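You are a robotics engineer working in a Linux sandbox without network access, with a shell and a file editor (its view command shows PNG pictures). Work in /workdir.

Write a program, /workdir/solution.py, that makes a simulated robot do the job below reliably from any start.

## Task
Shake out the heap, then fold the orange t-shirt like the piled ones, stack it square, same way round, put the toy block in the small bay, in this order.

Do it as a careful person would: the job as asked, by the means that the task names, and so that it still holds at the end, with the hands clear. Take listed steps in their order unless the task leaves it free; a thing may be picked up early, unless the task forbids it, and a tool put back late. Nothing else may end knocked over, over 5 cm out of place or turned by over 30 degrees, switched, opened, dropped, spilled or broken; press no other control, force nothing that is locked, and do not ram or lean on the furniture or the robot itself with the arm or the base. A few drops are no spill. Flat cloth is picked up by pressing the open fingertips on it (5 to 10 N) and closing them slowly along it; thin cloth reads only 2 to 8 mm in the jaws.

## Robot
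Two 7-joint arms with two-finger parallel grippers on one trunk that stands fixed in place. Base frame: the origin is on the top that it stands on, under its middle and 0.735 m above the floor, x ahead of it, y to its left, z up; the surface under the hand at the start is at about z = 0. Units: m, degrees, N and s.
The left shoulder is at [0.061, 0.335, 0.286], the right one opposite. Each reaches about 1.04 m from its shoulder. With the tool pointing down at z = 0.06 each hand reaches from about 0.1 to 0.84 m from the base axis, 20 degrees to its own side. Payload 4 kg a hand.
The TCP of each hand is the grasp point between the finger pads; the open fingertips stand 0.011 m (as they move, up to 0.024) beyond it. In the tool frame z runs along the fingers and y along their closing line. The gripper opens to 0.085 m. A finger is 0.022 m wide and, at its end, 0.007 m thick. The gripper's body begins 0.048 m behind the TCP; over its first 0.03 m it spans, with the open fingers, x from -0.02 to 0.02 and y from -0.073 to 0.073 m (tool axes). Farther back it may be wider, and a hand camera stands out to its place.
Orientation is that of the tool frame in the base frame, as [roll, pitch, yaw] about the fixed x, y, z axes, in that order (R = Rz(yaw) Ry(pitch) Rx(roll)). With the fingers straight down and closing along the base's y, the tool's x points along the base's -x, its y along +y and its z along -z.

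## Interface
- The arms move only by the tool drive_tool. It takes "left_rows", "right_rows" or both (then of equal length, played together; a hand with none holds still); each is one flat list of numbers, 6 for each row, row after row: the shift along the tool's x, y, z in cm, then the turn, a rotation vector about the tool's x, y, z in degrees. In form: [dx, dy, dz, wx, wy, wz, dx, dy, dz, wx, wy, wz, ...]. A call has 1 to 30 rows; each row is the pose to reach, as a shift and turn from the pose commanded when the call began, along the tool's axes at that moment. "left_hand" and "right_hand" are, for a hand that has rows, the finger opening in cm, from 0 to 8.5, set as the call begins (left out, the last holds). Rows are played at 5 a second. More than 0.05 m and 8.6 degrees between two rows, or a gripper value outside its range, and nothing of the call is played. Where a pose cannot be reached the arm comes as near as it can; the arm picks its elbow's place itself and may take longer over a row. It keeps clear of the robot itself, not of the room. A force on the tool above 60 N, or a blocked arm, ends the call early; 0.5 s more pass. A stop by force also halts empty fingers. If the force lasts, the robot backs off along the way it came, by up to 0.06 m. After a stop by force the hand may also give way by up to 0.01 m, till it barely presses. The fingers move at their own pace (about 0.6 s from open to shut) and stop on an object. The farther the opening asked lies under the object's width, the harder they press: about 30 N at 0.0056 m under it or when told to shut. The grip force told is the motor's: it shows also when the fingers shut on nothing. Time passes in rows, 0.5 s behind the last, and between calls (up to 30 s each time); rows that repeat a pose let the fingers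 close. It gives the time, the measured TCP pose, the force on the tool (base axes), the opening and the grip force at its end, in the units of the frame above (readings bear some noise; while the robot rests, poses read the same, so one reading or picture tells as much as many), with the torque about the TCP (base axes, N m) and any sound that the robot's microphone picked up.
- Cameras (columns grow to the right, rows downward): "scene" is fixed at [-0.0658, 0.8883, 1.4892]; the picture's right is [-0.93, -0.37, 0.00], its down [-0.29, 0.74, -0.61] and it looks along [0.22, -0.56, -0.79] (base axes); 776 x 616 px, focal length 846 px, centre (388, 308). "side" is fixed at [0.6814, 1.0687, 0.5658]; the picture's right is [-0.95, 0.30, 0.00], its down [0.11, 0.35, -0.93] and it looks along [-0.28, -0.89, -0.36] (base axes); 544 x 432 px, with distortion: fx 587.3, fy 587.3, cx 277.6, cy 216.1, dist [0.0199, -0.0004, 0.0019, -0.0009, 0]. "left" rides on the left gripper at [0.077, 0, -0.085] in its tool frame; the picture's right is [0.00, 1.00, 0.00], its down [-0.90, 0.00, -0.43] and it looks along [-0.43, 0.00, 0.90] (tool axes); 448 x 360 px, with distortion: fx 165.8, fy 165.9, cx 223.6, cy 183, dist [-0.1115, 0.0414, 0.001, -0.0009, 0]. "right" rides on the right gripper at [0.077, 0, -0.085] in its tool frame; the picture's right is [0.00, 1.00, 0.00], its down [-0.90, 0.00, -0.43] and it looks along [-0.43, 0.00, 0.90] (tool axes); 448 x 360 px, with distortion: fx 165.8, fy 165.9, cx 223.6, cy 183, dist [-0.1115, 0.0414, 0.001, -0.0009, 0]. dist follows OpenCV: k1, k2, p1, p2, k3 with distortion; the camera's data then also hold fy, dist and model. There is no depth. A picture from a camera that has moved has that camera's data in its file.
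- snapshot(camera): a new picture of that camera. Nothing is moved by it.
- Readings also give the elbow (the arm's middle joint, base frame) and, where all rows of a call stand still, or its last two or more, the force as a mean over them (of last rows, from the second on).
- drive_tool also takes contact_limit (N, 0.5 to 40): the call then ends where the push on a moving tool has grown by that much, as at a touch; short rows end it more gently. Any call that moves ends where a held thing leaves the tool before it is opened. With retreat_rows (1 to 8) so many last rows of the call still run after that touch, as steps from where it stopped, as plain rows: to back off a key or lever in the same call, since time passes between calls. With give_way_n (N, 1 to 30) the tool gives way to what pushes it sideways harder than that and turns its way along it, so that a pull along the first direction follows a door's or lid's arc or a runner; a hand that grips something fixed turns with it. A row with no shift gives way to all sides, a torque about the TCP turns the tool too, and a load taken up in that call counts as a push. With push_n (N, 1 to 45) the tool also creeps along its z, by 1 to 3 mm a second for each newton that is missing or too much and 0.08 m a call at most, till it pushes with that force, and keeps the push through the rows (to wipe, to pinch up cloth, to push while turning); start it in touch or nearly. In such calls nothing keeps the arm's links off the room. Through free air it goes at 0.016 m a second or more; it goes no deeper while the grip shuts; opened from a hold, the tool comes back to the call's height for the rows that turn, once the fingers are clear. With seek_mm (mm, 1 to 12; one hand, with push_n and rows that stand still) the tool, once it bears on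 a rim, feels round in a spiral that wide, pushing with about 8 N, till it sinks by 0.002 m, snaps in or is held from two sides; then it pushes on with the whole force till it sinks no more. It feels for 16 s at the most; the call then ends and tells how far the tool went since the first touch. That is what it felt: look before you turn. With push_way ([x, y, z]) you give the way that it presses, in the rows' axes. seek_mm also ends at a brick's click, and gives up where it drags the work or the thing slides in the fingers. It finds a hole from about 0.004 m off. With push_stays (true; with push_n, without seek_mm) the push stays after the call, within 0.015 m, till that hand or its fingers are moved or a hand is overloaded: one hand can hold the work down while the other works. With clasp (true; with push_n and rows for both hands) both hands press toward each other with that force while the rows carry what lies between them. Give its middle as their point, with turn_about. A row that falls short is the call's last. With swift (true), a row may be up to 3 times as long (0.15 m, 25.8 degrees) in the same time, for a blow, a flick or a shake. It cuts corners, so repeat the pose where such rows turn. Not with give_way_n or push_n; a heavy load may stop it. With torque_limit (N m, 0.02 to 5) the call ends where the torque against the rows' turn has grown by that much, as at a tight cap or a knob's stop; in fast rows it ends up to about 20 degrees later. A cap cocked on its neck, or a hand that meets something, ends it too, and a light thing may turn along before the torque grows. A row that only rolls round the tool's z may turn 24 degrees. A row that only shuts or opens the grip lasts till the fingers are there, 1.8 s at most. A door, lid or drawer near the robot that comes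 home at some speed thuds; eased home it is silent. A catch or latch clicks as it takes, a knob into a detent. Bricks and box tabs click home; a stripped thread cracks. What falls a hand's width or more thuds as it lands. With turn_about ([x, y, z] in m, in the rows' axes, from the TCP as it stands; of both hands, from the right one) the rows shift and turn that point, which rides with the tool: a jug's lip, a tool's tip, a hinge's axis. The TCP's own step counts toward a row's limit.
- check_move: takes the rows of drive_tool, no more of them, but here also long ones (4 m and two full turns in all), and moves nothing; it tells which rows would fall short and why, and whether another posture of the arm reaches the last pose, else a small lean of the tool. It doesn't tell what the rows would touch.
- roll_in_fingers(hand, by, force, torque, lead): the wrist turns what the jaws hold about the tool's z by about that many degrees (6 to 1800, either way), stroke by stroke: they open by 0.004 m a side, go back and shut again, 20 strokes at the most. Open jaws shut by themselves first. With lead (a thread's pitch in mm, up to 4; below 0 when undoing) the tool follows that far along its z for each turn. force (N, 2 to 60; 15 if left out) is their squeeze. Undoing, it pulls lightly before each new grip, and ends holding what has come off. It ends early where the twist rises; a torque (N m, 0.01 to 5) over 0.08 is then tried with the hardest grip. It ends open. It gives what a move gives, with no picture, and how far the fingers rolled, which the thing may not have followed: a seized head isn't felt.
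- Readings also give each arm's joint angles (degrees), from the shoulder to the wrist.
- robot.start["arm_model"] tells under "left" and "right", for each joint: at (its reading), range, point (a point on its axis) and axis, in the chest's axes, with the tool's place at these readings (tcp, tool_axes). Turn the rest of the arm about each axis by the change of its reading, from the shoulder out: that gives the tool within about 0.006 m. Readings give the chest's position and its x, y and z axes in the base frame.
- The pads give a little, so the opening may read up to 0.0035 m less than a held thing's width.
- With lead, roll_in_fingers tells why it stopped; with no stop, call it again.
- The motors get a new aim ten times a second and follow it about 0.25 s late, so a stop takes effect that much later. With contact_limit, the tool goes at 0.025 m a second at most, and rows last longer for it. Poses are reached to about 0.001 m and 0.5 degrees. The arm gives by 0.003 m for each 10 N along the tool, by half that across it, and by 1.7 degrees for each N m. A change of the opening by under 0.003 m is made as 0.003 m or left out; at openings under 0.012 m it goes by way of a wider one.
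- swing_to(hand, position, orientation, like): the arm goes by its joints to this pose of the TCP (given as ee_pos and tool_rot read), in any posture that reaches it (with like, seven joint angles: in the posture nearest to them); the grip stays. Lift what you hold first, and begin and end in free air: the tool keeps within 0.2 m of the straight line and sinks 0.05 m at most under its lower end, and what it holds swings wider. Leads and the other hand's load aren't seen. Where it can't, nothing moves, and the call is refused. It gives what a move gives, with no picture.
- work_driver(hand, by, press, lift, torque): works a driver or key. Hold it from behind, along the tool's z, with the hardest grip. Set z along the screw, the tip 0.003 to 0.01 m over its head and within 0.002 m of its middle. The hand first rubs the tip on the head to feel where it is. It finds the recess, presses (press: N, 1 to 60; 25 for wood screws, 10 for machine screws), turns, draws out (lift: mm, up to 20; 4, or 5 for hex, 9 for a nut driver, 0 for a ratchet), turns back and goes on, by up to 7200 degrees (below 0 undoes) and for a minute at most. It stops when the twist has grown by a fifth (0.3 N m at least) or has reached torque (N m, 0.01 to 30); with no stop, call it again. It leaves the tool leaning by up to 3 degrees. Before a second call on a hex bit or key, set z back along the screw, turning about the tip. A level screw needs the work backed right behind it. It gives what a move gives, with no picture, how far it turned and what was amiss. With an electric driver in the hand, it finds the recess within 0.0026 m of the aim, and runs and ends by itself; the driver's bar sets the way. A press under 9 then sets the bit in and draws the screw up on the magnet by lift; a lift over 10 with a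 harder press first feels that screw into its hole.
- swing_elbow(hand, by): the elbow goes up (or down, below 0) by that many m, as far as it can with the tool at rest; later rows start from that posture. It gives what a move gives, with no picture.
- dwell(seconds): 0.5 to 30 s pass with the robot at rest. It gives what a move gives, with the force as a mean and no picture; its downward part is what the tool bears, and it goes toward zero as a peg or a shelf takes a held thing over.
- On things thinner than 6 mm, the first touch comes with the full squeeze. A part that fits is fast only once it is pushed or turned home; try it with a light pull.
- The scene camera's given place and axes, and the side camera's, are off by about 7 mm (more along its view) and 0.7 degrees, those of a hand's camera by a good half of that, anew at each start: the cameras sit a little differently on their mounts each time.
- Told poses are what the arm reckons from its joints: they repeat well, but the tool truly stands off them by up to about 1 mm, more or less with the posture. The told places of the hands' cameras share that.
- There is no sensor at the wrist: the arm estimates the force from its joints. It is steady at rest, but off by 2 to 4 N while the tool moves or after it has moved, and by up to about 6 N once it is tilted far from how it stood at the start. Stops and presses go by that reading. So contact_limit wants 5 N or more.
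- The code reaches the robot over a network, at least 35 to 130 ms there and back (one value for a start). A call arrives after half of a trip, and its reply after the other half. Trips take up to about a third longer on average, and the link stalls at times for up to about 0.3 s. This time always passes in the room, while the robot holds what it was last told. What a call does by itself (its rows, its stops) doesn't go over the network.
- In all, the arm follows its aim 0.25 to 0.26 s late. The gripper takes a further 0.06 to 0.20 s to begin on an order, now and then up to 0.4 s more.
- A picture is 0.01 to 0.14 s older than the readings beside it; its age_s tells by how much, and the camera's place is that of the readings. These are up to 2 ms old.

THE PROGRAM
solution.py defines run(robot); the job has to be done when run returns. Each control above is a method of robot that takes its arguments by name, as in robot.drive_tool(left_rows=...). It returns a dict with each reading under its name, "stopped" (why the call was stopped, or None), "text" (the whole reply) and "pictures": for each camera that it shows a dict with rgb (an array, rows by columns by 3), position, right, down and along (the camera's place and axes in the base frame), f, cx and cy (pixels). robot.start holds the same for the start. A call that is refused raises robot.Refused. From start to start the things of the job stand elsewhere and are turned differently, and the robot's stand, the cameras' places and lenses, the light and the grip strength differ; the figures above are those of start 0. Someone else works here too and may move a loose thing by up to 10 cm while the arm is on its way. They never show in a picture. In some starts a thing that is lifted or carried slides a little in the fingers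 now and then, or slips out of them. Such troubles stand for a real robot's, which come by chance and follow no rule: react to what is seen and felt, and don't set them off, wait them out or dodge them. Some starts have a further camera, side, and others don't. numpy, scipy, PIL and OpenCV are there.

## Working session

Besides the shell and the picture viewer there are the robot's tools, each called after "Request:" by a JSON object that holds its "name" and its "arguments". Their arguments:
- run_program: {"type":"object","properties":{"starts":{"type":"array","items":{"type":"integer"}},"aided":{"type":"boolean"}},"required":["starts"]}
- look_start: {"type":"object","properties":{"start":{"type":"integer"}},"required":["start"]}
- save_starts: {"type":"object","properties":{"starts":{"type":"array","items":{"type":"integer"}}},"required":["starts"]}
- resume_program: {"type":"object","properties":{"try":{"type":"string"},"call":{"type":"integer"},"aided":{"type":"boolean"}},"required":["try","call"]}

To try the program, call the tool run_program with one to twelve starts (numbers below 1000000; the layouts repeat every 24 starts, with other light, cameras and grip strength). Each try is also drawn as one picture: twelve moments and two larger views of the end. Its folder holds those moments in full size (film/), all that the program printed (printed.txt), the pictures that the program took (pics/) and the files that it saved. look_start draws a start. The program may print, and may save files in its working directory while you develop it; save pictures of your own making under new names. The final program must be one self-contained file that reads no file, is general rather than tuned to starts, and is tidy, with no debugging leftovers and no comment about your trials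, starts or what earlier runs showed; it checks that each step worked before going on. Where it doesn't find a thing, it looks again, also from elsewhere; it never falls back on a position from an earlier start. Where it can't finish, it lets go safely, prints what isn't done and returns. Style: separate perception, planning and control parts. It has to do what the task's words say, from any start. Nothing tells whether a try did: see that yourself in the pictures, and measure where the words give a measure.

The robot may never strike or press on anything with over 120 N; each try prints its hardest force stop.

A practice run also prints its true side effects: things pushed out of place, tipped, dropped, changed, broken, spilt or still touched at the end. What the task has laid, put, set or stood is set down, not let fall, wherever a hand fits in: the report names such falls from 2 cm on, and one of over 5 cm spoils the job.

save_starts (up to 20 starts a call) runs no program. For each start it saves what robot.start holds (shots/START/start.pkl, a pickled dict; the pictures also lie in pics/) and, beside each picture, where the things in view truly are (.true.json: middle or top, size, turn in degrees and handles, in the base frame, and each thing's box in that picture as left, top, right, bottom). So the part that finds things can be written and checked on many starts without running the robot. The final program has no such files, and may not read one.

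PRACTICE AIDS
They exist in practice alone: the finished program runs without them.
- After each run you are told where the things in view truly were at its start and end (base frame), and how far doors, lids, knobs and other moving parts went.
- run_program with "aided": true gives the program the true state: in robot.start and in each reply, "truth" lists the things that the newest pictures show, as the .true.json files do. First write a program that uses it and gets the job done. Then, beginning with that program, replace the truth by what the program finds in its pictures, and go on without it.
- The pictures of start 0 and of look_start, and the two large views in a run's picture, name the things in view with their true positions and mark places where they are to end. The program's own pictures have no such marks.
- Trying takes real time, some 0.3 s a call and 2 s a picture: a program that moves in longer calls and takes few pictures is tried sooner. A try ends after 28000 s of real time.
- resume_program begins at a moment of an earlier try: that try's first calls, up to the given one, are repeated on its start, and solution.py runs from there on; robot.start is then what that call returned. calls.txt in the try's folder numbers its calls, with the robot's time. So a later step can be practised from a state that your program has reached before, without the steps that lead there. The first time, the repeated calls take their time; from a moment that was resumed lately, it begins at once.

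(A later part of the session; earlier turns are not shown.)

```bash
cd /workdir && cat src/c_plan.py src/d_ctl.py
```

```text
# ---------------------------------------------------------------- planning

# A pose is (x, y, z, heading, lean x, lean y): the lowest point of the shut fingertips, the side
# that the hand's camera is on, and how far the fingers point off the vertical in x and y.
SHOULDER = {"left": np.array([0.061, 0.335, 0.286]), "right": np.array([0.061, -0.335, 0.286])}
UPPER_ARM, FOREARM, WRIST_TO_TIP, TCP_TO_TIP = 0.4208, 0.3143, 0.3335, 0.024
HAND_BALLS = np.array([(0, 0, -0.03, 0.018), (0, 0, -0.105, 0.05), (0, 0, -0.165, 0.045), (0, 0, -0.225, 0.045),
                       (0, 0, -0.28, 0.047), (0.085, 0, -0.122, 0.028), (0.06, 0, -0.185, 0.04),
                       (0, 0, -WRIST_TO_TIP, 0.058)])
RADII = np.r_[HAND_BALLS[:, 3], 0.045, 0.045, 0.045, 0.06, 0.047, 0.047, 0.047, 0.047]
STAND_BALLS = np.array([(0, 0, 0.03, 0.06), (0, 0.04, 0.08, 0.05), (0, -0.04, 0.08, 0.05)]
                       + [(0, 0, z, 0.035) for z in np.arange(0.15, 0.8, 0.07)]
                       + [(0.061, y, z, 0.05) for y in (0.335, -0.335) for z in (0.05, 0.13, 0.21, 0.29)])
SHELF_DEPTH, SHELF_UNDERSIDE = 0.185, 0.42
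BLOCK_GRIP, BLOCK_HOVER, BAY_FLOOR, BAY_INSET = 0.016, 0.13, 0.005, 0.041
LOOKOUTS = ((0.4, 0.05), (0.33, 0.3), (0.36, -0.18), (0.25, 0.12))
LEANS = np.array(list(itertools.product(range(-60, 61, 10), repeat=2)), float)
LEANS = LEANS[np.linalg.norm(LEANS, axis=1) <= 66]

Way = namedtuple("Way", "place z heading lean firm", defaults=((0, 0), (0, 0)))
Way.__doc__ = "A pose to pass, the lean it would like, and how firm that wish is across and along the closing line."
Beat = namedtuple("Beat", "ways grip pace", defaults=(None, 0.045))
Beat.__doc__ = "A way for each hand, the finger opening set as it begins, and the length of a row."
SWIFT, FEEL, PRESS = 0.14, 0.008, -0.002
LEVEL, RIGID = (0, 40), (200, 200)


def tool_axes(poses):
    flat = poses.reshape(-1, 6)
    yaw = np.radians(flat[:, 3])
    upright = np.zeros((len(flat), 3, 3))
    upright[:, 0, 0], upright[:, 1, 0] = np.cos(yaw), np.sin(yaw)
    upright[:, 0, 1], upright[:, 1, 1], upright[:, 2, 2] = np.sin(yaw), -np.cos(yaw), -1
    lean = Rotation.from_rotvec(np.c_[flat[:, 5], -flat[:, 4], np.zeros(len(flat))], degrees=True)
    return (lean.as_matrix() @ upright).reshape(poses.shape[:-1] + (3, 3))


def fingertip(poses, axes):
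    lift = 0.011 * abs(axes[..., 2, 0]) + 0.004 * abs(axes[..., 2, 1])
    return poses[..., :3] + lift[..., None] * (0, 0, 1)


def normalised(vectors):
    return vectors / np.maximum(np.linalg.norm(vectors, axis=-1, keepdims=True), 1e-9)


def gaps(balls, radii, others, other_radii):
    """The least distance between two sets of balls."""
    squares = ((balls ** 2).sum(-1)[..., :, None] + (others ** 2).sum(-1)[..., None, :]
               - 2 * balls @ np.swapaxes(others, -1, -2))
    return (np.sqrt(np.maximum(squares, 0)) - (radii[:, None] + other_radii)).min((-1, -2))


def penalty(shortfall):
    return (np.maximum(shortfall, 0) / 0.005) ** 2


class Room:
    """What the arms keep clear of: the back wall with its shelf, the side wall, the stand and loose things."""

    def __init__(self, wall, reached):
        self.wall, self.things = wall, {}
        self.side_wall = wall.local(SHOULDER["right"])[1] - 0.09
        self.widen(reached, 0.1)

    def widen(self, points, spare):
        """The side wall is at least this far beyond things that stand in the room."""
        self.side_wall = min(self.side_wall, self.wall.local(points)[..., 1].min() - spare)

    def note(self, name, box, height):
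        """Fill a thing of this height with balls."""
        counts = [max(1, round(size / 0.06)) for size in (box.length, box.width)]
        self.things[name] = [(*box.at((i + 0.5) / counts[0] * box.length - box.length / 2,
                                      (k + 0.5) / counts[1] * box.width - box.width / 2), height - 0.028, 0.035)
                             for i in range(counts[0]) for k in range(counts[1])]

    def posture(self, hand, poses):
        """The balls that fill the arm in these poses, elbow up, and how hard each pose is to take."""
        axes = tool_axes(poses)
        grip = fingertip(poses, axes)[..., None, :] + HAND_BALLS[:, :3] @ np.swapaxes(axes, -1, -2)
        shoulder, wrist = SHOULDER[hand], grip[..., -1, :]
        span = np.linalg.norm(wrist - shoulder, axis=-1)
        toward = normalised(wrist - shoulder)
        held = np.clip(span, 0.243, UPPER_ARM + FOREARM - 1e-3)[..., None]
        along = (UPPER_ARM ** 2 - FOREARM ** 2 + held ** 2) / (2 * held)
        across = normalised(np.cross((0, 0, 1), toward))
        elbow = shoulder + along * toward + np.sqrt(UPPER_ARM ** 2 - along ** 2) * np.cross(toward, across)
        links = [wrist + (elbow - wrist) * t for t in (0.25, 0.5, 0.75, 1)]
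        links += [elbow + (shoulder - elbow) * t for t in (0.2, 0.4, 0.6, 0.8)]
        balls = np.concatenate([grip, np.stack(links, -2)], -2).astype(np.float32)

        forearm = normalised(wrist - elbow)
        bend = np.degrees(np.arccos(np.clip((forearm * axes[..., 2]).sum(-1), -1, 1)))
        hinge = np.cross(forearm, axes[..., 2])
        hinge = hinge * np.sign((hinge * across).sum(-1))[..., None] + 0.1 * across
        roll = np.degrees(np.arctan2(abs((hinge * axes[..., 0]).sum(-1)), -(hinge * axes[..., 1]).sum(-1)))
        bearing = np.degrees(np.arctan2(toward[..., 1], toward[..., 0]))
        overhead = ((elbow - shoulder) * np.cross(across, (0, 0, 1))).sum(-1)
        strain = (penalty(span - 0.712) + penalty(0.275 - span) + penalty((bend - 108) / 500)
                  + penalty((roll - 155) / 700) + penalty((abs(poses[..., 3] - bearing) - 155) / 1500)
                  + penalty((0.05 - overhead) / 15))

        ahead, left = np.moveaxis(self.wall.local(balls), -1, 0)
        height = balls[..., 2]
        shelf = np.hypot(np.maximum(-SHELF_DEPTH - ahead, 0), np.maximum(SHELF_UNDERSIDE - height, 0))
        strain += 2 * penalty((0.015 + RADII - shelf).max(-1)) + penalty((ahead + RADII + 0.035).max(-1))
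        strain += 2 * penalty((self.side_wall + RADII - left).max(-1))
        strain += penalty((0.015 + RADII - height)[..., 1:].max(-1))
        fixed = np.vstack([STAND_BALLS, *self.things.values()]).astype(np.float32)
        count = len(HAND_BALLS)
        return balls, strain + penalty(0.012 - gaps(balls[..., :count, :], RADII[:count], fixed[:, :3], fixed[:, 3]))


def cheapest_chain(costs, leans):
    """One lean for each way, so that their costs and the changes between them add up to the least."""
    total, back = costs[0], []
    for before, after, cost in zip(leans, leans[1:], costs[1:]):
        change = (before ** 2).sum(1)[:, None] + (after ** 2).sum(1) - 2 * before @ after.T
        steps = total[:, None] + change / 22 ** 2
        back.append(steps.argmin(0))
        total = steps.min(0) + cost
    chain = [total.argmin()]
    for choice in reversed(back):
        chain.append(choice[chain[-1]])
    return np.array(chain[::-1]), total.min()


def choose_leans(room, ways, start=None):
    """Poses for both hands' lists of ways, with their cost and the worst strain on the way."""
    poses, balls, strain, wish = {}, {}, {}, {}
    for hand in HANDS:
        wanted = np.array([(*way.place, way.z, way.heading, *way.lean) for way in ways[hand]])
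        poses[hand] = np.repeat(wanted[:, None], len(LEANS), 1)
        poses[hand][..., 4:] += LEANS @ np.array([Frame((0, 0), way.heading).axes for way in ways[hand]])
        balls[hand], strain[hand] = room.posture(hand, poses[hand])
        wish[hand] = (LEANS ** 2).sum(1) / 35 ** 2 + np.array([way.firm for way in ways[hand]]) @ (LEANS.T / 10) ** 2
        if start:
            wish[hand][0] += ((poses[hand][0, :, 4:] - start[hand][4:]) ** 2).sum(1) / 22 ** 2
    every, radii, results = np.arange(len(ways["left"])), RADII.astype(np.float32), []
    for first, second in (HANDS, HANDS[::-1]):
        chain = {first: cheapest_chain(strain[first] + wish[first], poses[first][..., 4:])[0]}
        own = {}
        for hand, other in ((second, first), (first, second), (second, first)):
            near = penalty(0.02 - gaps(balls[hand], radii, balls[other][every, chain[other]][:, None], radii))
            chain[hand], total = cheapest_chain(strain[hand] + wish[hand] + near, poses[hand][..., 4:])
            meeting = near[every, chain[hand]]
            own[hand] = total - meeting.sum()
        worst = (meeting + sum(strain[hand][every, chain[hand]] for hand in HANDS)).max()
        results.append((sum(own.values()) + meeting.sum(), worst,
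                        {hand: poses[hand][every, chain[hand]] for hand in HANDS}))
        if meeting.sum() == 0:
            break
    return min(results, key=lambda result: result[0])


def subdivided(beats, start):
    """The beats, cut so short that the arms are clear between them if they are clear at each."""
    last = {hand: Way(pose[:2], pose[2], pose[3], pose[4:]) for hand, pose in start.items()}
    for beat in beats:
        ways = {**last, **beat.ways}
        ends = {hand: [np.r_[way.place, way.z, way.heading, way.lean] for way in (last[hand], ways[hand])]
                for hand in HANDS}
        length = max(max(np.linalg.norm((b - a)[:3]) / 0.09, abs(b - a)[3] / 40) for a, b in ends.values())
        count = 1 if beat.pace == SWIFT else max(1, math.ceil(length))
        for k in range(1, count):
            between = {hand: a + (b - a) * k / count for hand, (a, b) in ends.items()}
            yield Beat({hand: Way(p[:2], p[2], p[3], p[4:], min(last[hand].firm, ways[hand].firm))
                        for hand, p in between.items()}, beat.grip if k == 1 else None, beat.pace)
        yield Beat(ways, beat.grip if count == 1 else None, beat.pace)
        last = ways


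def plan_motion(room, choices, start):
    """Of several lists of beats, the easiest one, with a pose in the place of each way."""
    results = []
    for rank, beats in enumerate(choices):
        beats = list(subdivided(beats, start))
        cost, worst, poses = choose_leans(room, {hand: [beat.ways[hand] for beat in beats] for hand in HANDS}, start)
        motion = [beat._replace(ways={hand: poses[hand][k] for hand in HANDS}) for k, beat in enumerate(beats)]
        results.append((cost + 2 * rank, worst, motion))
    return min(results, key=lambda result: result[0])[1:]


def both(make, grip=None, pace=0.045):
    """A beat whose ways differ only by the side, +1 for the left hand and -1 for the right."""
    return Beat({hand: make(SIDE[hand]) for hand in HANDS}, grip, pace)


def pinch(ways, opening, hover=0.07):
    """Come down on the cloth with open fingers and shut them."""
    def above(rise):
        return {hand: way._replace(z=way.z + rise, firm=LEVEL if rise < 0.02 else (0, 0)) for hand, way in ways.items()}
    return [Beat(above(hover), opening), Beat(above(0.025)), Beat(above(0.007)), Beat(above(0)), Beat(above(0), 0)]


def overview(middle, heading):
    """Both cameras over a place, each on its own side."""
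    return [[both(lambda s: Way(frame.at(0, s * 0.115), height, frame.heading + 90 * s, -8 * s * frame.axes[1]), 0.02)]
            for height in (0.33, 0.28) for frame in (Frame(middle, heading), Frame(middle, 0.4 * heading))]


def camera_over(hand, place, heading, height):
    """One camera straight above a place, with its hand to one side or the other."""
    return [[Beat({hand: Way(place - 0.077 * unit(turn), height, turn, firm=(3, 0))}, 0.02)]
            for turn in (heading + 90 * SIDE[hand], heading - 90 * SIDE[hand])]


def shake_out(corners, laid):
    """Take the heap by its sleeves, stretch and shake it, and draw it out on the table, chest down."""
    across = heading_of(corners["left"] - corners["right"]) + 2
    outward = unit(across - 47)
    ways = {"left": Way(Frame(corners["left"], across).at(-0.008, -0.015), PRESS, across - 41, -15 * outward),
            "right": Way(Frame(corners["right"], across).at(0.007, -0.022), PRESS, across - 114, 20 * unit(across - 114))}
    beside = {hand: way._replace(place=way.place + 0.03 * SIDE[hand] * outward) for hand, way in ways.items()}
    beats = [Beat({hand: way._replace(z=0.14) for hand, way in beside.items()}),
             Beat({hand: way._replace(z=0.065) for hand, way in beside.items()})]
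    beats += pinch(ways, 0.038, hover=0.045)
    beats.append(Beat({hand: way._replace(z=0.05) for hand, way in ways.items()}))
    return beats + hang_and_lay(laid)


def hang_and_lay(laid):
    frame = Frame(laid.at(-0.125, 0.03), laid.heading + 4)

    def held(ahead, z, lean, half=0.225, grip=None, pace=0.045):
        return both(lambda s: Way(frame.at(ahead, s * half), z, frame.heading + (70 if s > 0 else -90),
                                  lean * frame.axes[0]), grip, pace)
    shake = [(-0.03, 0.43), (-0.1, 0.35), (-0.03, 0.43), (-0.08, 0.36), (0.0, 0.35),
             (0.06, 0.335), (0.11, 0.32), (0.14, 0.305), (0.14, 0.305)]
    return ([held(0.0, 0.18, 15, half=0.17), held(-0.07, 0.38, 15)]
            + [held(ahead, z, 20, pace=SWIFT) for ahead, z in shake]
            + [held(-0.12, 0.036, 5), held(-0.16, 0.011, 0), held(-0.16, 0.012, 0, grip=0.04), held(-0.16, 0.013, 0),
               held(-0.16, 0.010, 0, half=0.265), held(-0.16, 0.07, 0, half=0.265)])


def arc(start, end, z_start, z_end, rise, count=6):
    """Places and heights on a half ellipse."""
    turns = np.linspace(0, math.pi, count + 1)[1:]
    return [(start + (end - start) * (1 - math.cos(turn)) / 2,
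             z_start + (z_end - z_start) * turn / math.pi + rise * math.sin(turn)) for turn in turns]


def turn_over(grips, ends, headings, press, land, rise, stroke, tilt=0, end_lean=15, opening=0.035):
    """Pinch an edge with both hands, swing it over to the ends, and stroke it flat while letting go."""
    onward = normalised(sum(ends[hand] - grips[hand] for hand in HANDS))
    beats = pinch({hand: Way(grips[hand], press, headings[hand], tilt * onward) for hand in HANDS}, opening)
    paths = {hand: arc(grips[hand], ends[hand], press + 0.006, land, rise[hand]) for hand in HANDS}
    for k, lean in enumerate(np.linspace(tilt + 5, -end_lean, 6)):
        beats.append(Beat({hand: Way(*paths[hand][k], headings[hand], lean * onward) for hand in HANDS}))
    for k, (length, lift) in enumerate(stroke):
        beats.append(Beat({hand: Way(ends[hand] + length * onward, land + lift, headings[hand], -end_lean * onward,
                                     (0, 0.5 if lift < 0.02 else 0)) for hand in HANDS}, 0.02 if k == 0 else None, 0.03))
    return beats


SHOULDER_LENGTH, BODY_WIDTH, FOLD_WIDTH, SHOULDER_GRIP, DRAWN = 0.405, 0.315, 0.165, 0.11, 0.045
TUNE = dict(flap_press=0.006, flap_tilt=0, creases={1: (0.085, 0.087), -1: (0.082, 0.068)}, side_slack=0.016, half_over=0.006,
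            carry_land=0.010, carry_lean=15, carry_stroke=((0, 0), (0.002, 0), (0.02, 0.012), (0.03, 0.05)))


def crosswise(heading):
    """The hands' headings with which their fingers close along a heading."""
    return [{"left": heading + left, "right": heading + right} for left, right in ((90, -90), (-90, -90), (90, 90))]
< truncated lines 265-308 >
...n * frame.axes[0], firm)
                         for hand in HANDS}, grip, pace)
        plan = pinch(held(packet, 0, base + 0.003, 12).ways, 0.04)
        plan += [held(packet, 0.01, base + 0.04, 8), held(packet, 0.3 * hang, base + 0.55 * hang, 5),
                 held(packet, 0.7 * hang, base + hang, 0), held(packet, 0.7 * hang, PILE_TOP + hang + 0.04, 0),
                 held(goal, hang + 0.02, PILE_TOP + hang + 0.04, -10), held(goal, hang + 0.03, PILE_TOP + hang - 0.01, -10)]
        plan += [held(goal, ahead * hang, land + up * hang, TUNE["carry_lean"] * (1 - up), pace=0.03, firm=(0, 0.5 * (up < 0.2)))
                 for ahead, up in ((0.9, 0.8), (0.6, 0.62), (0.35, 0.38), (0.14, 0.16), (0.04, 0.04))]
        return plan + [held(goal, 0.012 - length, land + lift, TUNE["carry_lean"], 0.025 if k == 0 else None, 0.03,
                            (0, 1 if lift < 0.02 else 0)) for k, (length, lift) in enumerate(TUNE["carry_stroke"])]
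    return [beats(headings) for headings in crosswise(packet.heading)]


def bearing(hand, place):
    return heading_of(place - SHOULDER[hand][:2])


def short_of(place, heading, lean, distance):
    """The place and height that lie this far back along a leaning hand."""
    return place - distance * math.sin(math.radians(lean)) * unit(heading), distance * math.cos(math.radians(lean))


def block_hold(room, hand, places):
    """The cost, lean and headings of the easiest hold on the block that suits its start and its goal."""
    holds = []
    for lean in (0, -12, 12, -24, 24, -36, 36):
        cost, headings = (lean / 20) ** 2, []
        for place, approach in zip(places, (BLOCK_HOVER, 0)):
            turns = wrap(place.heading - bearing(hand, place.origin) + np.arange(0, 360, 90))
            poses = np.array([[(*point, BLOCK_GRIP + z, heading, *lean * unit(heading)) for point, z in (
                (place.origin, 0), (place.origin, 0.06), short_of(place.origin, heading, lean, approach))]
                for heading in turns + bearing(hand, place.origin)])
            costs = room.posture(hand, poses)[1].sum(1) + (turns / 120) ** 2
            cost += costs.min()
            headings.append(poses[costs.argmin(), 0, 3])
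        holds.append((cost, lean, headings))
    return min(holds)


def move_block(hand, block, route, floor, lean, headings):
    """Stand over the block, pick it up, carry it low along a route and set it down on a floor at its end."""
    def held(place, z, heading, grip=None, pace=0.04, firm=RIGID):
        return Beat({hand: Way(place, BLOCK_GRIP + z, heading, lean * unit(heading), firm)}, grip, pace)
    first, last = headings
    return ([held(*short_of(block.origin, first, lean, BLOCK_HOVER), first, 0.075),
             held(*short_of(block.origin, first, lean, 0.05), first),
             held(block.origin, 0, first, pace=FEEL), held(block.origin, 0, first, 0), held(block.origin, 0.025, first),
             held(block.origin, 0.04, first, firm=(0, 0))]
            + [held(place, 0.04, last, firm=(0, 0)) for place in route]
            + [held(route[-1], 0.035, last), held(route[-1], floor - 0.002, last, pace=FEEL),
               held(route[-1], floor, last, 0.054), held(route[-1], floor + 0.001, last), held(route[-1], 0.07, last)])


def with_other_aside(room, hand, choices):
    """The same motions of one hand, after the other has gone to one of the places where it can wait."""
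    other = HANDS[hand == "left"]
    across = max(room.wall.local(SHOULDER[other])[1] + 0.2 * SIDE[other], room.side_wall + 0.08)
    return [[Beat({other: Way(room.wall.at(ahead, across), 0.26, room.wall.heading)})] + beats
            for ahead in (-0.42, -0.3) for beats in choices]


def key_cost(room, choices):
    """The cost of the easiest of these motions, judged by a few of its beats."""
    costs = []
    for beats in choices:
        keys = [beat for k, beat in enumerate(beats[:0:-1]) if beat.grip is not None or k % 2 == 0][::-1]
        costs.append(choose_leans(room, {hand: [beat.ways[hand] for beat in keys] for hand in HANDS})[0])
    return min(costs)


def choose_work_place(room, clearance):
    """Where to lay the shirt: on bare table, and where the two arms get through every fold with ease."""
    rim = np.array([(ahead, s * left) for s in (1, -1) for ahead, left in (
        (0.02, 0), (0.02, 0.08), (0.02, 0.16), (-0.07, 0.18), (-0.14, 0.16), (-0.21, 0.2), (-0.3, 0.25),
        (-0.355, 0.255), (-0.42, 0.16), (-0.465, 0.115), (-0.475, 0.06), (-0.46, 0))] + [(-0.3, 0.3), (-0.265, -0.26)])
    tracks = np.array([(ahead, left) for ahead in np.arange(-0.4, 0, 0.04) for left in (-0.12, -0.04, 0.04, 0.12)])

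    def crowding(laid):
        spare = clearance[TABLE_GRID.index(laid.origin + np.vstack([rim, tracks]) @ laid.axes)]
        return (np.maximum(0.04 - spare, 0) ** 2).sum() / 0.006 ** 2 + 100 * (spare == 0).sum()

    def effort(laid):
        shirt = Frame(laid.at(-DRAWN), laid.heading)
        strip = Box(shirt.at(-0.2), shirt.heading, 0.4, FOLD_WIDTH)
        packet = Box(shirt.at(-0.09), shirt.heading, 0.2, FOLD_WIDTH)
        steps = [[hang_and_lay(laid)], open_collar(laid, {hand: laid.at(-0.195, 0.02 + SHOULDER_GRIP * SIDE[hand]) for hand in HANDS}),
                 fold_in_half(strip, {hand: (-0.2, 0.06 * SIDE[hand]) for hand in HANDS}),
                 [beats[:8] for beats in stack(packet, {hand: (-0.1, 0.064 * SIDE[hand]) for hand in HANDS}, packet, 0)]]
        steps += [fold_side(shirt, sign, sign * BODY_WIDTH / 2, (-0.31, sign * 0.235), 0)[::3] for sign in (1, -1)]
        return crowding(laid) + sum(key_cost(room, choices) for choices in steps)

    def shirt_at(place):
        return Frame(Frame(place[:2], place[2]).at(0.21), place[2])
    places = np.array(list(itertools.product(np.arange(0.28, 0.57, 0.02), np.arange(-0.2, 0.45, 0.02), range(-30, 61, 6))))
    crowded = np.array([crowding(shirt_at(place)) for place in places])
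    tried = []
    for k in np.argsort(crowded + np.abs(places - (0.44, 0, 20)) @ (10, 3, 0.02)):
        if len(tried) == 30:
            break
        if all(np.linalg.norm((places[k] - place) / (0.05, 0.06, 14)) > 1 for _, place in tried):
            tried.append((effort(shirt_at(places[k])), places[k]))
    cost, place = min(tried, key=lambda item: item[0])
    for step in np.vstack([np.diag((0.02, 0.025, 6)), -np.diag((0.02, 0.025, 6))] * 2):
        cost, place = min((cost, place), (effort(shirt_at(place + step)), place + step), key=lambda item: item[0])
    return shirt_at(place)


# ----------------------------------------------------------------- control

class Arms:
    """Plays planned motions on the robot and keeps its latest readings."""

    ROWS_A_CALL = 14

    def __init__(self, robot):
        self.robot, self.reading = robot, robot.start
        self.pose, self.aim, self.holding = {}, {}, ()
        for hand in HANDS:
            heading = bearing(hand, self.measured(hand)[0][:2]) - SIDE[hand] * self.joints(hand)[6]
            self.pose[hand] = np.array([0, 0, 0, heading, 0, 0])
        self.adopt_measured()

    def measured(self, hand):
        return (np.array(self.reading[hand + "_ee_pos"], float),
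                Rotation.from_euler("xyz", self.reading[hand + "_tool_rot"], degrees=True).as_matrix())

    def joints(self, hand):
        return self.reading[hand + "_joint angles"]

    def opening(self, hand):
        return self.reading[hand + "_grip_width"]

    def view(self, camera):
        return View(self.robot.snapshot(camera=camera)["pictures"][camera], self.opening(camera) if camera in HANDS else None)

    def adopt_measured(self, hands=HANDS):
        """Go on from where the hands really are."""
        for hand in hands:
            tcp, axes = self.aim[hand] = self.measured(hand)
            lean = normalised(axes[:2, 2]) * math.degrees(math.acos(min(1, -axes[2, 2])))
            pose = np.r_[tcp + TCP_TO_TIP * axes[:, 2], self.pose[hand][3], lean]
            turn = tool_axes(pose).T @ axes
            pose[3] -= heading_of(turn[:2, 0])
            pose[2] -= fingertip(pose, axes)[2] - pose[2]
            self.pose[hand] = pose

    def raise_elbows(self):
        """The plans count on the elbows being up; on their own they drift sideways."""
        for hand in HANDS:
            tcp, axes = self.measured(hand)
            toward = normalised(tcp - (WRIST_TO_TIP - TCP_TO_TIP) * axes[:, 2] - SHOULDER[hand])
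            across = normalised(np.cross((0, 0, 1), toward))
            elbow = np.array(self.reading[hand + "_elbow"]) - SHOULDER[hand]
            out, up = elbow @ across, elbow @ np.cross(toward, across)
            if abs(out) > 0.08 and self.pose[hand][2] > 0.03:
                rise = (math.hypot(out, up) - up) * np.linalg.norm(toward[:2])
                with contextlib.suppress(self.robot.Refused):
                    self.reading = self.robot.swing_elbow(hand=hand, by=round(max(rise, 0.02), 3))
                    self.aim[hand] = self.measured(hand)

    def untangle(self):
        """Bring an arm whose shoulder or wrist has flipped over back into its usual posture."""
        for hand in HANDS:
            joints, (tcp, _) = self.joints(hand), self.measured(hand)
            if joints[1] < -12 or abs(joints[2]) > 130 or abs(joints[4]) > 100:
                turn = bearing(hand, tcp[:2])
                usual = [-SIDE[hand] * turn, 25, 0, 85, 0, 75, -SIDE[hand] * (self.pose[hand][3] - turn)]
                with contextlib.suppress(self.robot.Refused):
                    self.reading = self.robot.swing_to(hand=hand, position=tcp.tolist(), like=np.clip(usual, -170, 170).tolist(),
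                                                       orientation=list(self.reading[hand + "_tool_rot"]))
                    self.adopt_measured([hand])

    def drive(self, paths, **options):
        """Pass these poses in one call, one a row. Only a call that feels its way may end early."""
        aims = {}
        for hand in HANDS:
            poses = np.array(paths[hand])
            axes = tool_axes(poses)
            tcp = fingertip(poses, axes) - TCP_TO_TIP * axes[:, :, 2]
            origin, frame = self.aim[hand]
            turns = Rotation.from_matrix(frame.T @ axes).as_rotvec(degrees=True)
            options[hand + "_rows"] = np.c_[100 * (tcp - origin) @ frame, turns].round(4).ravel().tolist()
            aims[hand] = poses[-1], (tcp[-1], axes[-1])
        self.reading = self.robot.drive_tool(**options)
        for hand in HANDS:
            self.pose[hand], self.aim[hand] = aims[hand]
        astray = max(np.linalg.norm(self.measured(hand)[0] - self.aim[hand][0]) for hand in HANDS)
        if self.reading["stopped"] or astray > 0.015:
            self.adopt_measured()
            if "contact_limit" not in options or astray > 0.015:
                raise Setback(self.reading["stopped"] or "a hand fell short of its path")

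    def rows(self, motion):
        paths = {hand: [self.pose[hand]] for hand in HANDS}
        for beat in motion:
            turn = 24 if beat.pace == SWIFT else 8
            changes = {hand: beat.ways[hand] - paths[hand][-1] for hand in HANDS}
            count = max(max(np.linalg.norm(change[:3]) / beat.pace, np.linalg.norm(change[3:]) * 1.15 / turn)
                        for change in changes.values())
            count = max(1, math.ceil(count - 1e-6))
            for hand, change in changes.items():
                paths[hand] += [paths[hand][-1] + change * (k + 1) / count for k in range(count)]
        return {hand: path[1:] for hand, path in paths.items()}

    def set_grip(self, hands, opening, sink=0.0):
        paths = {hand: [self.pose[hand] - (0, 0, sink * (hand in hands), 0, 0, 0)] for hand in HANDS}
        self.drive(paths, **{hand + "_hand": 100 * opening for hand in hands})

    def empty(self, hands):
        return [hand for hand in hands if self.opening(hand) < 0.0005]

    def shut(self, hands, opening):
        """Shut the fingers; those that get nothing try again a little lower."""
        self.set_grip(hands, 0)
        for _ in range(2):
            missed = self.empty(hands)
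            if missed and opening < 0.06:
                self.set_grip(missed, opening, sink=-0.008)
                self.set_grip(missed, opening, sink=0.0097)
                self.set_grip(missed, 0)
        if self.empty(hands):
            raise Setback("the fingers shut on nothing")
        self.holding = hands

    def play(self, motion, hands=HANDS):
        """Go through the beats in runs of the same grip and manner, watching what these hands hold."""
        def manner(beat):
            return {"swift": True} if beat.pace == SWIFT else {"contact_limit": 8} if beat.pace == FEEL else {}
        runs, opening, flying, floor = [], 0, False, {}
        for beat in motion:
            if runs and beat.grip is None and runs[-1][0].grip != 0 and manner(beat) == manner(runs[-1][0]):
                runs[-1].append(beat)
            else:
                runs.append([beat])
        for run in runs:
            options = manner(run[0])
            if run[0].grip == 0:
                self.shut(hands, opening)
                continue
            if run[0].grip:
                opening, self.holding = run[0].grip, ()
                options.update({hand + "_hand": 100 * opening for hand in hands})
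            paths = self.rows(run)
            for hand, height in floor.items():
                paths[hand] = np.maximum(paths[hand], (-np.inf, -np.inf, height, -np.inf, -np.inf, -np.inf))
            count = len(paths["left"])
            for part in np.array_split(range(count), math.ceil(count / self.ROWS_A_CALL)):
                if not flying:
                    self.raise_elbows()
                self.drive({hand: [paths[hand][k] for k in part] for hand in HANDS}, **options)
                flying = "swift" in options
                if self.empty(self.holding):
                    raise Setback("what was held has slipped out of the fingers")
            floor = {hand: self.pose[hand][2] for hand in hands if self.reading["stopped"]}

    def let_go(self):
        """Set down whatever is still held, open the fingers and lift the hands clear."""
        def shift(heights, **beat):
            poses = {hand: np.r_[pose[:2], heights.get(hand, pose[2]), pose[3:]] for hand, pose in self.pose.items()}
            with contextlib.suppress(Setback, self.robot.Refused):
                self.play([Beat(poses, **beat)])
        held, self.holding = [hand for hand in self.holding if not self.empty([hand])], ()
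        if held:
            shift({hand: min(self.pose[hand][2], 0.1) for hand in held})
            shift({hand: min(self.pose[hand][2], BLOCK_GRIP) for hand in held}, pace=FEEL)
        shift({}, grip=max(0.03, *(min(self.opening(hand) + 0.015, 0.08) for hand in HANDS)))
        shift({hand: max(self.pose[hand][2], 0.12) for hand in HANDS})
```

```bash
cd /workdir && cat src/e_job.py
```

```text
# --------------------------------------------------------------------- job

class Job:
    """The steps in their order. Each has a check by eye and is repeated while the check fails."""

    def __init__(self, robot):
        self.arms, self.troubles = Arms(robot), (Setback, robot.Refused)
        self.first_views = [View(picture, self.arms.opening(name) if name in HANDS else None)
                            for name, picture in robot.start["pictures"].items()]
        self.cameras = list(robot.start["pictures"])
        self.room = self.views = self.heap = self.laid = self.place = self.shirt = self.folded = None
        self.pile = self.tray = self.block = None
        self.on_pile = self.in_bay = False

    def steps(self):
        return [("finding the things", self.is_surveyed, self.survey, 3),
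                ("shaking out the shirt", self.is_spread, self.shake_out, 3),
                ("opening its shoulders", self.is_open, self.open_collar, 3),
                ("folding its sides", self.is_narrow, self.fold_side, 5),
                ("folding it in half", self.is_halved, self.fold_in_half, 3),
                ("stacking it", self.is_stacked, self.stack, 3),
                ("putting the block in the small bay", self.is_tidy, self.put_block_away, 9)]

    def persist(self, check, act, tries):
        """Returns why the step is not done, or None."""
        reason = None
        for tries_left in range(tries, -1, -1):
            try:
                if check():
                    return None
                if tries_left:
                    reason = "it does not look right"
                    act()
            except self.troubles as trouble:
                reason, self.views = str(trouble), None
                self.arms.let_go()
        return reason

    def move(self, choices, hands=HANDS):
        strain, motion = plan_motion(self.room, choices, self.arms.pose)
        if strain > 80:
            raise Setback("the arms have no clear way")
        self.views = None
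        self.arms.play(motion, hands)

    def look(self, frame):
        """Both hands' views from above a place; they stay good until something is moved."""
        if self.views is None:
            self.move(overview(frame.origin, frame.heading))
            self.arms.untangle()
            self.views = {hand: self.arms.view(hand) for hand in HANDS}
        return self.views

    def look_closely(self, hand, frame, height, alone=False):
        choices = camera_over(hand, frame.origin, frame.heading, height)
        self.move(with_other_aside(self.room, hand, choices) if alone else choices, [hand])
        self.arms.untangle()
        return self.arms.view(hand)

    def search(self, name, find, views=()):
        """Find a thing in these views, or else in new ones from other places over the table."""
        thing = find(views)
        for place in LOOKOUTS:
            if thing is None:
                with contextlib.suppress(Setback):
                    self.move(overview(np.array(place), self.room.wall.heading))
                thing = find([self.arms.view(camera) for camera in self.cameras])
        return found(thing, name)

    def search_block(self, views=()):
        return self.search("block", lambda views: find_block(views, self.room.wall), views)

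    def see_shirt(self, height):
        return cloth_outline(self.look(self.place).values(), self.place.origin, height)

    def see_pile(self, views=()):
        place = None if self.pile is None else self.pile.origin
        for _ in range(3):
            if place is None:
                place = self.search("pile", lambda views: spot(views, TEAL, TRAY_WOOD), views)
            self.room.widen(place, 0.16)
            view = self.look_closely("right", Frame(place, self.room.wall.heading), 0.3)
            pile, place, views = find_pile(view), None, [view]
            if pile:
                self.pile, self.tray = pile, find_tray(view, pile)
                self.room.widen(self.tray.corners(), 0.045)
                return view
        raise Setback("the pile is not in sight")

    def is_surveyed(self):
        return self.laid is not None

    def survey(self):
        self.arms.untangle()
        views, right_hand = self.first_views, self.arms.pose["right"][:2]
        self.room = Room(find_back_wall(views) or Frame((0.75, 0), 0), right_hand)
        heap = self.search("heap", lambda views: spot(views, ORANGE, TABLE_GREY), views)
        ahead, left = self.room.wall.local(heap)
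        self.heap = Frame(self.room.wall.at(min(ahead, -0.3), left), self.room.wall.heading)
        views = views + list(self.look(self.heap).values())
        cloth = found(find_cloth(self.views.values(), TABLE_GRID, 0.005), "heap")
        self.room = Room(self.search("back wall", find_back_wall, views), right_hand)
        self.block = self.search_block(views)
        views.append(self.see_pile(views))
        self.room.note("block", self.block, BLOCK_SIZE)
        self.room.note("pile", self.pile, PILE_TOP)
        solids = [self.tray, self.block, Box((0, 0), 0, 0.14, 0.18)] + [Box(SHOULDER[hand], 0, 0.1, 0.1) for hand in HANDS]
        self.laid = choose_work_place(self.room, free_room([view for view in views if view.on_hand], cloth, solids))

    def is_spread(self):
        if self.place is None:
            return False
        self.shirt = Spread(self.see_shirt(0.004), self.laid.heading)
        return abs(self.shirt.width - BODY_WIDTH) < 0.04 and self.shirt.length > 0.23

    def shake_out(self):
        corners = find_sleeves(self.look(self.heap), self.heap.origin, self.heap.heading)
        self.place = Frame(self.laid.at(-0.17), self.laid.heading)
        self.move([shake_out(corners, self.laid)])

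    def is_open(self):
        self.shirt = Spread(self.see_shirt(0.004), self.shirt.frame.heading)
        self.place = Frame(self.shirt.frame.at(-0.21), self.shirt.frame.heading)
        return self.shirt.length > 0.37

    def open_collar(self):
        seams = {hand: found(flap_edge(self.views[hand], self.shirt.top, 0.01 + SHOULDER_GRIP * SIDE[hand]), "shoulder seam")
                 for hand in HANDS}
        self.move(open_collar(self.shirt.frame, seams))

    def unfolded_sides(self):
        return [sign for sign in (1, -1)
                if max(sign * self.shirt.cuff(sign)[1], sign * self.shirt.side(sign, -0.025)) > FOLD_WIDTH / 2 + 0.045]

    def is_narrow(self):
        self.shirt = Shape(self.see_shirt(0.006), self.shirt.frame)
        return not self.unfolded_sides()

    def fold_side(self):
        shirt, sign = self.shirt, self.unfolded_sides()[0]
        self.move(fold_side(shirt.frame, sign, shirt.side(sign, -0.025), shirt.cuff(sign), shirt.neck()))

    def see_folded(self, outline, heading):
        self.folded = Shape(outline, fitted_box(outline, heading))
        return self.folded.frame

    def back_corners(self, inset):
        """Where to pinch the back end of the folded shirt, near its two sides."""
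        sides = {hand: self.folded.side(SIDE[hand], 0.035 - self.folded.frame.length / 2) - SIDE[hand] * inset for hand in HANDS}
        return {hand: (self.folded.back(left), left) for hand, left in sides.items()}

    def is_halved(self):
        return self.see_folded(self.see_shirt(0.012), self.place.heading).length < 0.26

    def fold_in_half(self):
        strip = self.folded.frame
        self.place = Frame(strip.at(0.1), strip.heading)
        self.move(fold_in_half(strip, self.back_corners(0.017)))

    def is_stacked(self):
        if not self.on_pile:
            return False
        view = self.look_closely("right", self.pile, 0.3, alone=True)
        self.tray = find_tray(view, self.pile)
        packet = self.see_folded(cloth_outline([view], self.pile.origin, PILE_TOP + 0.012), self.pile.heading)
        return np.linalg.norm(packet.origin - self.pile.origin) < 0.016 and abs(wrap(packet.heading - self.pile.heading)) < 6

    def stack(self):
        if not self.on_pile:
            self.see_pile()
        self.room.things.pop("pile", None)
        self.move(stack(self.folded.frame, self.back_corners(0.024), self.pile, PILE_TOP * self.on_pile))
        self.on_pile = True
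        self.room.note("pile", self.pile, PILE_TOP + 0.025)

    def bay(self):
        return Frame(self.tray.at(self.tray.length / 2 - BAY_INSET), self.tray.heading)

    def is_tidy(self):
        if self.in_bay:
            self.in_bay = block_is_in(self.look_closely("right", self.bay(), 0.2, alone=True), self.bay())
        return self.in_bay

    def block_stays(self, view, leeway):
        """Whether the block is where it was thought to be; either way it is then known anew."""
        before, self.block = self.block, self.search_block([view])
        return np.linalg.norm(self.block.origin - before.origin) < leeway

    def put_block_away(self):
        self.room.things.pop("block", None)
        bay = self.bay()
        cost, hand = min((block_hold(self.room, hand, [self.block, bay])[0], hand) for hand in HANDS)
        side = np.sign(bay.local(self.block.origin)[1])
        target, route, floor = bay, [bay.at(0, 0.19 * side), bay.origin], BAY_FLOOR
        if cost > 12 and np.linalg.norm(self.block.origin - self.place.origin) > 0.1:
            target, route, floor = self.place, [self.place.origin], 0.0
            hand = min(HANDS, key=lambda hand: block_hold(self.room, hand, [self.block, target])[0])
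        above = Frame(self.block.origin, bearing(hand, self.block.origin))
        if self.block_stays(self.look_closely(hand, above, 0.14, alone=True), 0.04):
            beats = move_block(hand, self.block, route, floor, *block_hold(self.room, hand, [self.block, target])[1:])
            self.move(with_other_aside(self.room, hand, [beats[:1]]), [hand])
            if self.block_stays(self.arms.view(hand), 0.012):
                self.in_bay = target is bay
                self.move(with_other_aside(self.room, hand, [beats]), [hand])
                self.block = target


def found(thing, name):
    if thing is None:
        raise Setback(f"the {name} is not in sight")
    return thing


def run(robot):
    job = Job(robot)
    steps = job.steps()
    for number, (name, check, act, tries) in enumerate(steps):
        reason = job.persist(check, act, tries)
        if reason:
            print(f"Stopped at {name}: {reason}. Not done:", "; ".join(step[0] for step in steps[number:]))
            return
    print("The shirt is folded and stacked, and the block is in the small bay.")
```

```bash
cd /workdir && cat exp/dbg.py exp/vary11.py tools/cal.py
```

```text
# ================= practice wrapper (not part of the final program)
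import os, re, pickle, time, traceback
_log = open('log.txt', 'w')
def log(*a):
    _log.write(' '.join(str(x) for x in a) + '\n'); _log.flush()
np.set_printoptions(precision=3, suppress=True, linewidth=200)

class Tap:
    def __init__(s, robot):
        s.r = robot; s.start = robot.start; s.Refused = robot.Refused; s.tag = 'x'; s.truth = {}; s.n = 0; s.note(robot.start); s.used = {}
    def note(s, r):
        t = r.get('truth') or []
        for th in (t.get('things', t) if isinstance(t, dict) else t):
            old = s.truth.get(th['name']); s.truth[th['name']] = th
            if old and 'centre' in th and 'orange' not in th['name'] and np.abs(np.subtract(old['centre'], th['centre'])).max() > 0.003: log('  MOVED', th['name'], old['centre'], th['centre'], th.get('yaw'), th.get('tilt'))
            if 'orange' in th['name'] and (not old or old['centre'] != th['centre']): log('  truth', th['centre'], th['own_corners'], th['neck'], th['lies_open'], th['top_z'])
    def snapshot(s, camera):
        r = s.r.snapshot(camera=camera); s.n += 1; s.note(r); key = (s.tag, camera); s.used[key] = k = s.used.get(key, -1) + 1
        name = '%s%s_%s' % (s.tag, 'abcdefghijklmnopqrstuvwxyz'[k % 26] if k else '', camera); log('   #%d snap' % s.n, name)
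        pickle.dump(r['pictures'][camera], open(name + '.pkl', 'wb')); return r
    def __getattr__(s, name):
        def call(**k):
            t = time.time()
            try: r = getattr(s.r, name)(**k)
            except s.Refused as e: log('   REFUSED', name, {a: b for a, b in k.items() if 'rows' not in a}, str(e)[:300]); raise
            s.n += 1
            log('   #%d' % s.n, name, len(k.get('left_rows', [])) // 6, {a: (round(b, 3) if isinstance(b, float) else b) for a, b in k.items() if 'rows' not in a}, 't', r.get('time_s'), 'real %.0f' % (time.time() - t), r.get('stopped'))
            if 'left_ee_pos' in r:
                for h in HANDS: log('     ', h[0], r[h + '_ee_pos'], r[h + '_contact_force'], 'w', r[h + '_grip_width'], r[h + '_gripper_force'], np.round(r[h + '_joint angles']).astype(int))
            extra = [l for l in r['text'].split('\n') if l and not l.startswith(('left_', 'right_', 'time_s', 'chest')) and 'joints allow' not in l]
            if extra: log('      !', extra)
            return r
        return call

def F(f): return 'None' if f is None else '%s %.1f' % (f.origin, f.heading) + (' %.3f x %.3f' % (f.length, f.width) if hasattr(f, 'length') else '')

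def explain(room, motion):
    g = globals(); real = g['penalty']; out = []
    names = 'far near j6 j7 az j2 shelf back side table fixed'.split()
    for k, b in enumerate(motion):
        B = {}; row = []
        for h in HANDS:
            got = []; g['penalty'] = lambda x: (got.append(float(np.max(x))), real(x))[1]
            B[h] = room.posture(h, b.ways[h][None])[0][0]; g['penalty'] = real
            row += ['%s.%s %.3f' % (h[0], n, v) for n, v in zip(names, got) if v > 0.008]
        d = np.linalg.norm(B['left'][:, None] - B['right'], axis=2) - RADII[:, None] - RADII
        if d.min() < 0.012: row.append('pair%s %.3f' % (list(map(int, np.unravel_index(d.argmin(), d.shape))), d.min()))
        if row: out.append('%d%s:' % (k, '*' if b.grip == 0 else '') + ' '.join(row))
    if out: log('     ?', ' | '.join(out))

_plan_motion, _run, TAP = plan_motion, run, None
def plan_motion(room, choices, start):
    worst, motion = _plan_motion(room, choices, start); log(TAP.tag, 'strain %.1f' % worst); explain(room, motion)
    for h in HANDS: log('    ', h[0], ' '.join('%d:%d,%d' % (b.ways[h][3], *np.rint(b.ways[h][4:])) + ('*' if b.grip == 0 else '') for b in motion))
    return worst, motion

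TAGS = dict(survey='sv', shake_out='heap', is_spread='s1', open_collar='flap', is_open='s2', fold_side='side', is_narrow='s3', fold_in_half='half', is_halved='s4',
            stack='stack', is_stacked='s5', put_block_away='block', is_tidy='s6')
def traced(name):
    inner = getattr(Job, name)
    def outer(job, *a):
        TAP.tag = TAGS[name]; t0 = time.process_time()
        try: r = inner(job, *a)
        except Setback as e: log('SETBACK', name, e); raise
        T = TAP.truth; note = ''
        if name == 'survey':
            note = ['wall', F(job.room.wall), 'side %.3f' % (job.room.wall.at(0, job.room.side_wall)[1]), 'block', F(job.block), 'pile', F(job.pile), 'tray', F(job.tray), 'laid', F(job.laid)]
        if name in ('is_spread', 'is_open') and job.shirt: s = job.shirt; note = [F(s.frame), 'w %.3f len %.3f' % (s.width, s.length), F(s.top), s.cuff(1), s.cuff(-1)]
        if name == 'is_narrow': note = [job.shirt.cuff(1), job.shirt.cuff(-1), 'neck %.3f' % job.shirt.neck(), 'hem %.3f %.3f' % (job.shirt.side(1, -.025), job.shirt.side(-1, -.025))]
        if name in ('is_halved', 'is_stacked') and job.folded and (name == 'is_halved' or job.on_pile):
            loc = job.folded.local; b = job.folded.frame; note = [F(b), 'all', np.ptp(loc, axis=0), 'widths', np.array([np.ptp(loc[abs(loc[:, 0] - a * b.length) < 0.005, 1]) if (abs(loc[:, 0] - a * b.length) < 0.005).any() else 0 for a in np.linspace(-0.42, 0.42, 6)])]
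            if name == 'is_stacked': note += ['off', job.pile.local(b.origin), '%.1f' % wrap(b.heading - job.pile.heading)]
        if name == 'put_block_away': note = [F(job.block), job.in_bay]
        if name in ('survey', 'stack') and 'folded teal t-shirt' in T:
            t = T['folded teal t-shirt']; P = Frame(t['centre'], t['yaw'] + 90); note = list(note) + ['pile true', F(P), 'pile err', P.local(job.pile.origin), '%.1f' % wrap(job.pile.heading - P.heading), 'bay err', job.bay().origin - T['small bay']['top'][:2]]
        log('=', name, r, *note, 'cpu %.1f' % (time.process_time() - t0)); return r
    setattr(Job, name, outer)
for _name in TAGS: traced(_name)

_stays = Job.block_stays
def stays(job, view, leeway):
    before = job.block; r = _stays(job, view, leeway); t = TAP.truth.get('toy block', {})
    log('= stays', r, F(before), '->', F(job.block), 'true', t.get('centre'), t.get('yaw')); return r
Job.block_stays = stays

def run(robot):
    global TAP
    m = re.search(r'start(\d+)', os.getcwd()); number = int(m.group(1)) if m else 0
    TAP = Tap(robot); VARY(number // 24 % 12); log('tune', TUNE)
    try: _run(TAP)
    except Exception: log('CRASH', traceback.format_exc()); print('crash')

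def VARY(k):
    TUNE['flap_press'], TUNE['flap_tilt'] = ((0.006, 0), (0.0075, 0), (0.005, 6))[k % 3]
    TUNE['creases'] = ({1: (0.085, 0.087), -1: (0.082, 0.068)}, {1: (0.080, 0.082), -1: (0.078, 0.066)}, {1: (0.082, 0.082), -1: (0.082, 0.073)})[k // 4]
from tools.s import *
import itertools
S=mod()
from scipy.spatial.transform import Rotation as Rot
END=-0.0265
def marks(end=END,half=0.0425):
    along=end+np.linspace(0.0012,0.028,9)
    light=[(0.011,half+y,z) for y in (0.001,0.003,0.005) for z in along]
    dark=[(x,half,z) for x in (0.0095,0.006) for z in along]+[(0.011,half+y,end-z) for y in (0.001,0.003,0.005) for z in (0.001,0.003)]
    P=np.array(light+dark); sign=np.r_[np.ones(len(light)),-np.ones(len(dark))]
    return np.vstack([P,P*(1,-1,1)]),np.tile(sign,2)
def fit(view,tcp,axes,**k):
    P,sign=marks(**k); sign=(sign-sign.mean())/sign.std(); grey=np.log(view.image.mean(2)); shift=np.zeros(3)
    for step,n in ((0.0015,10),(0.0003,6)):
        C=shift+step*np.array(list(itertools.product(range(-n,n+1),repeat=3)))
        g=cv2.remap(grey,*view.project(tcp+(P-C[:,None])@axes.T),cv2.INTER_LINEAR)
        sc=(g*sign).mean(1)/(g.std(1)+0.02); shift=C[sc.argmax()]
    return shift,sc.max()
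if __name__=='__main__':
    out=[];t0=time.time();M=[]
    for i in sorted(int(d) for d in os.listdir('shots')):
        st=start(i)
        for c in ('left','right'):
            p=st['pictures'][c]; R=Rot.from_euler('xyz',st[c+'_tool_rot'],degrees=True).as_matrix(); t=np.array(st[c+'_ee_pos'])
            s,sc=fit(S.View(p,0.085),t,R); out.append(np.r_[i,s*1000,sc]); M.append(np.r_[(np.array(p['position'])-t)@R,np.array(p['along'])@R,st[c+'_grip_width']])
    out=np.array(out); np.set_printoptions(precision=3,suppress=True); print(time.time()-t0,out.mean(0),out.std(0),out.min(0),out.max(0)); print(out[np.argsort(out[:,4])[:8]]); print(np.min(M,0),np.max(M,0))
```

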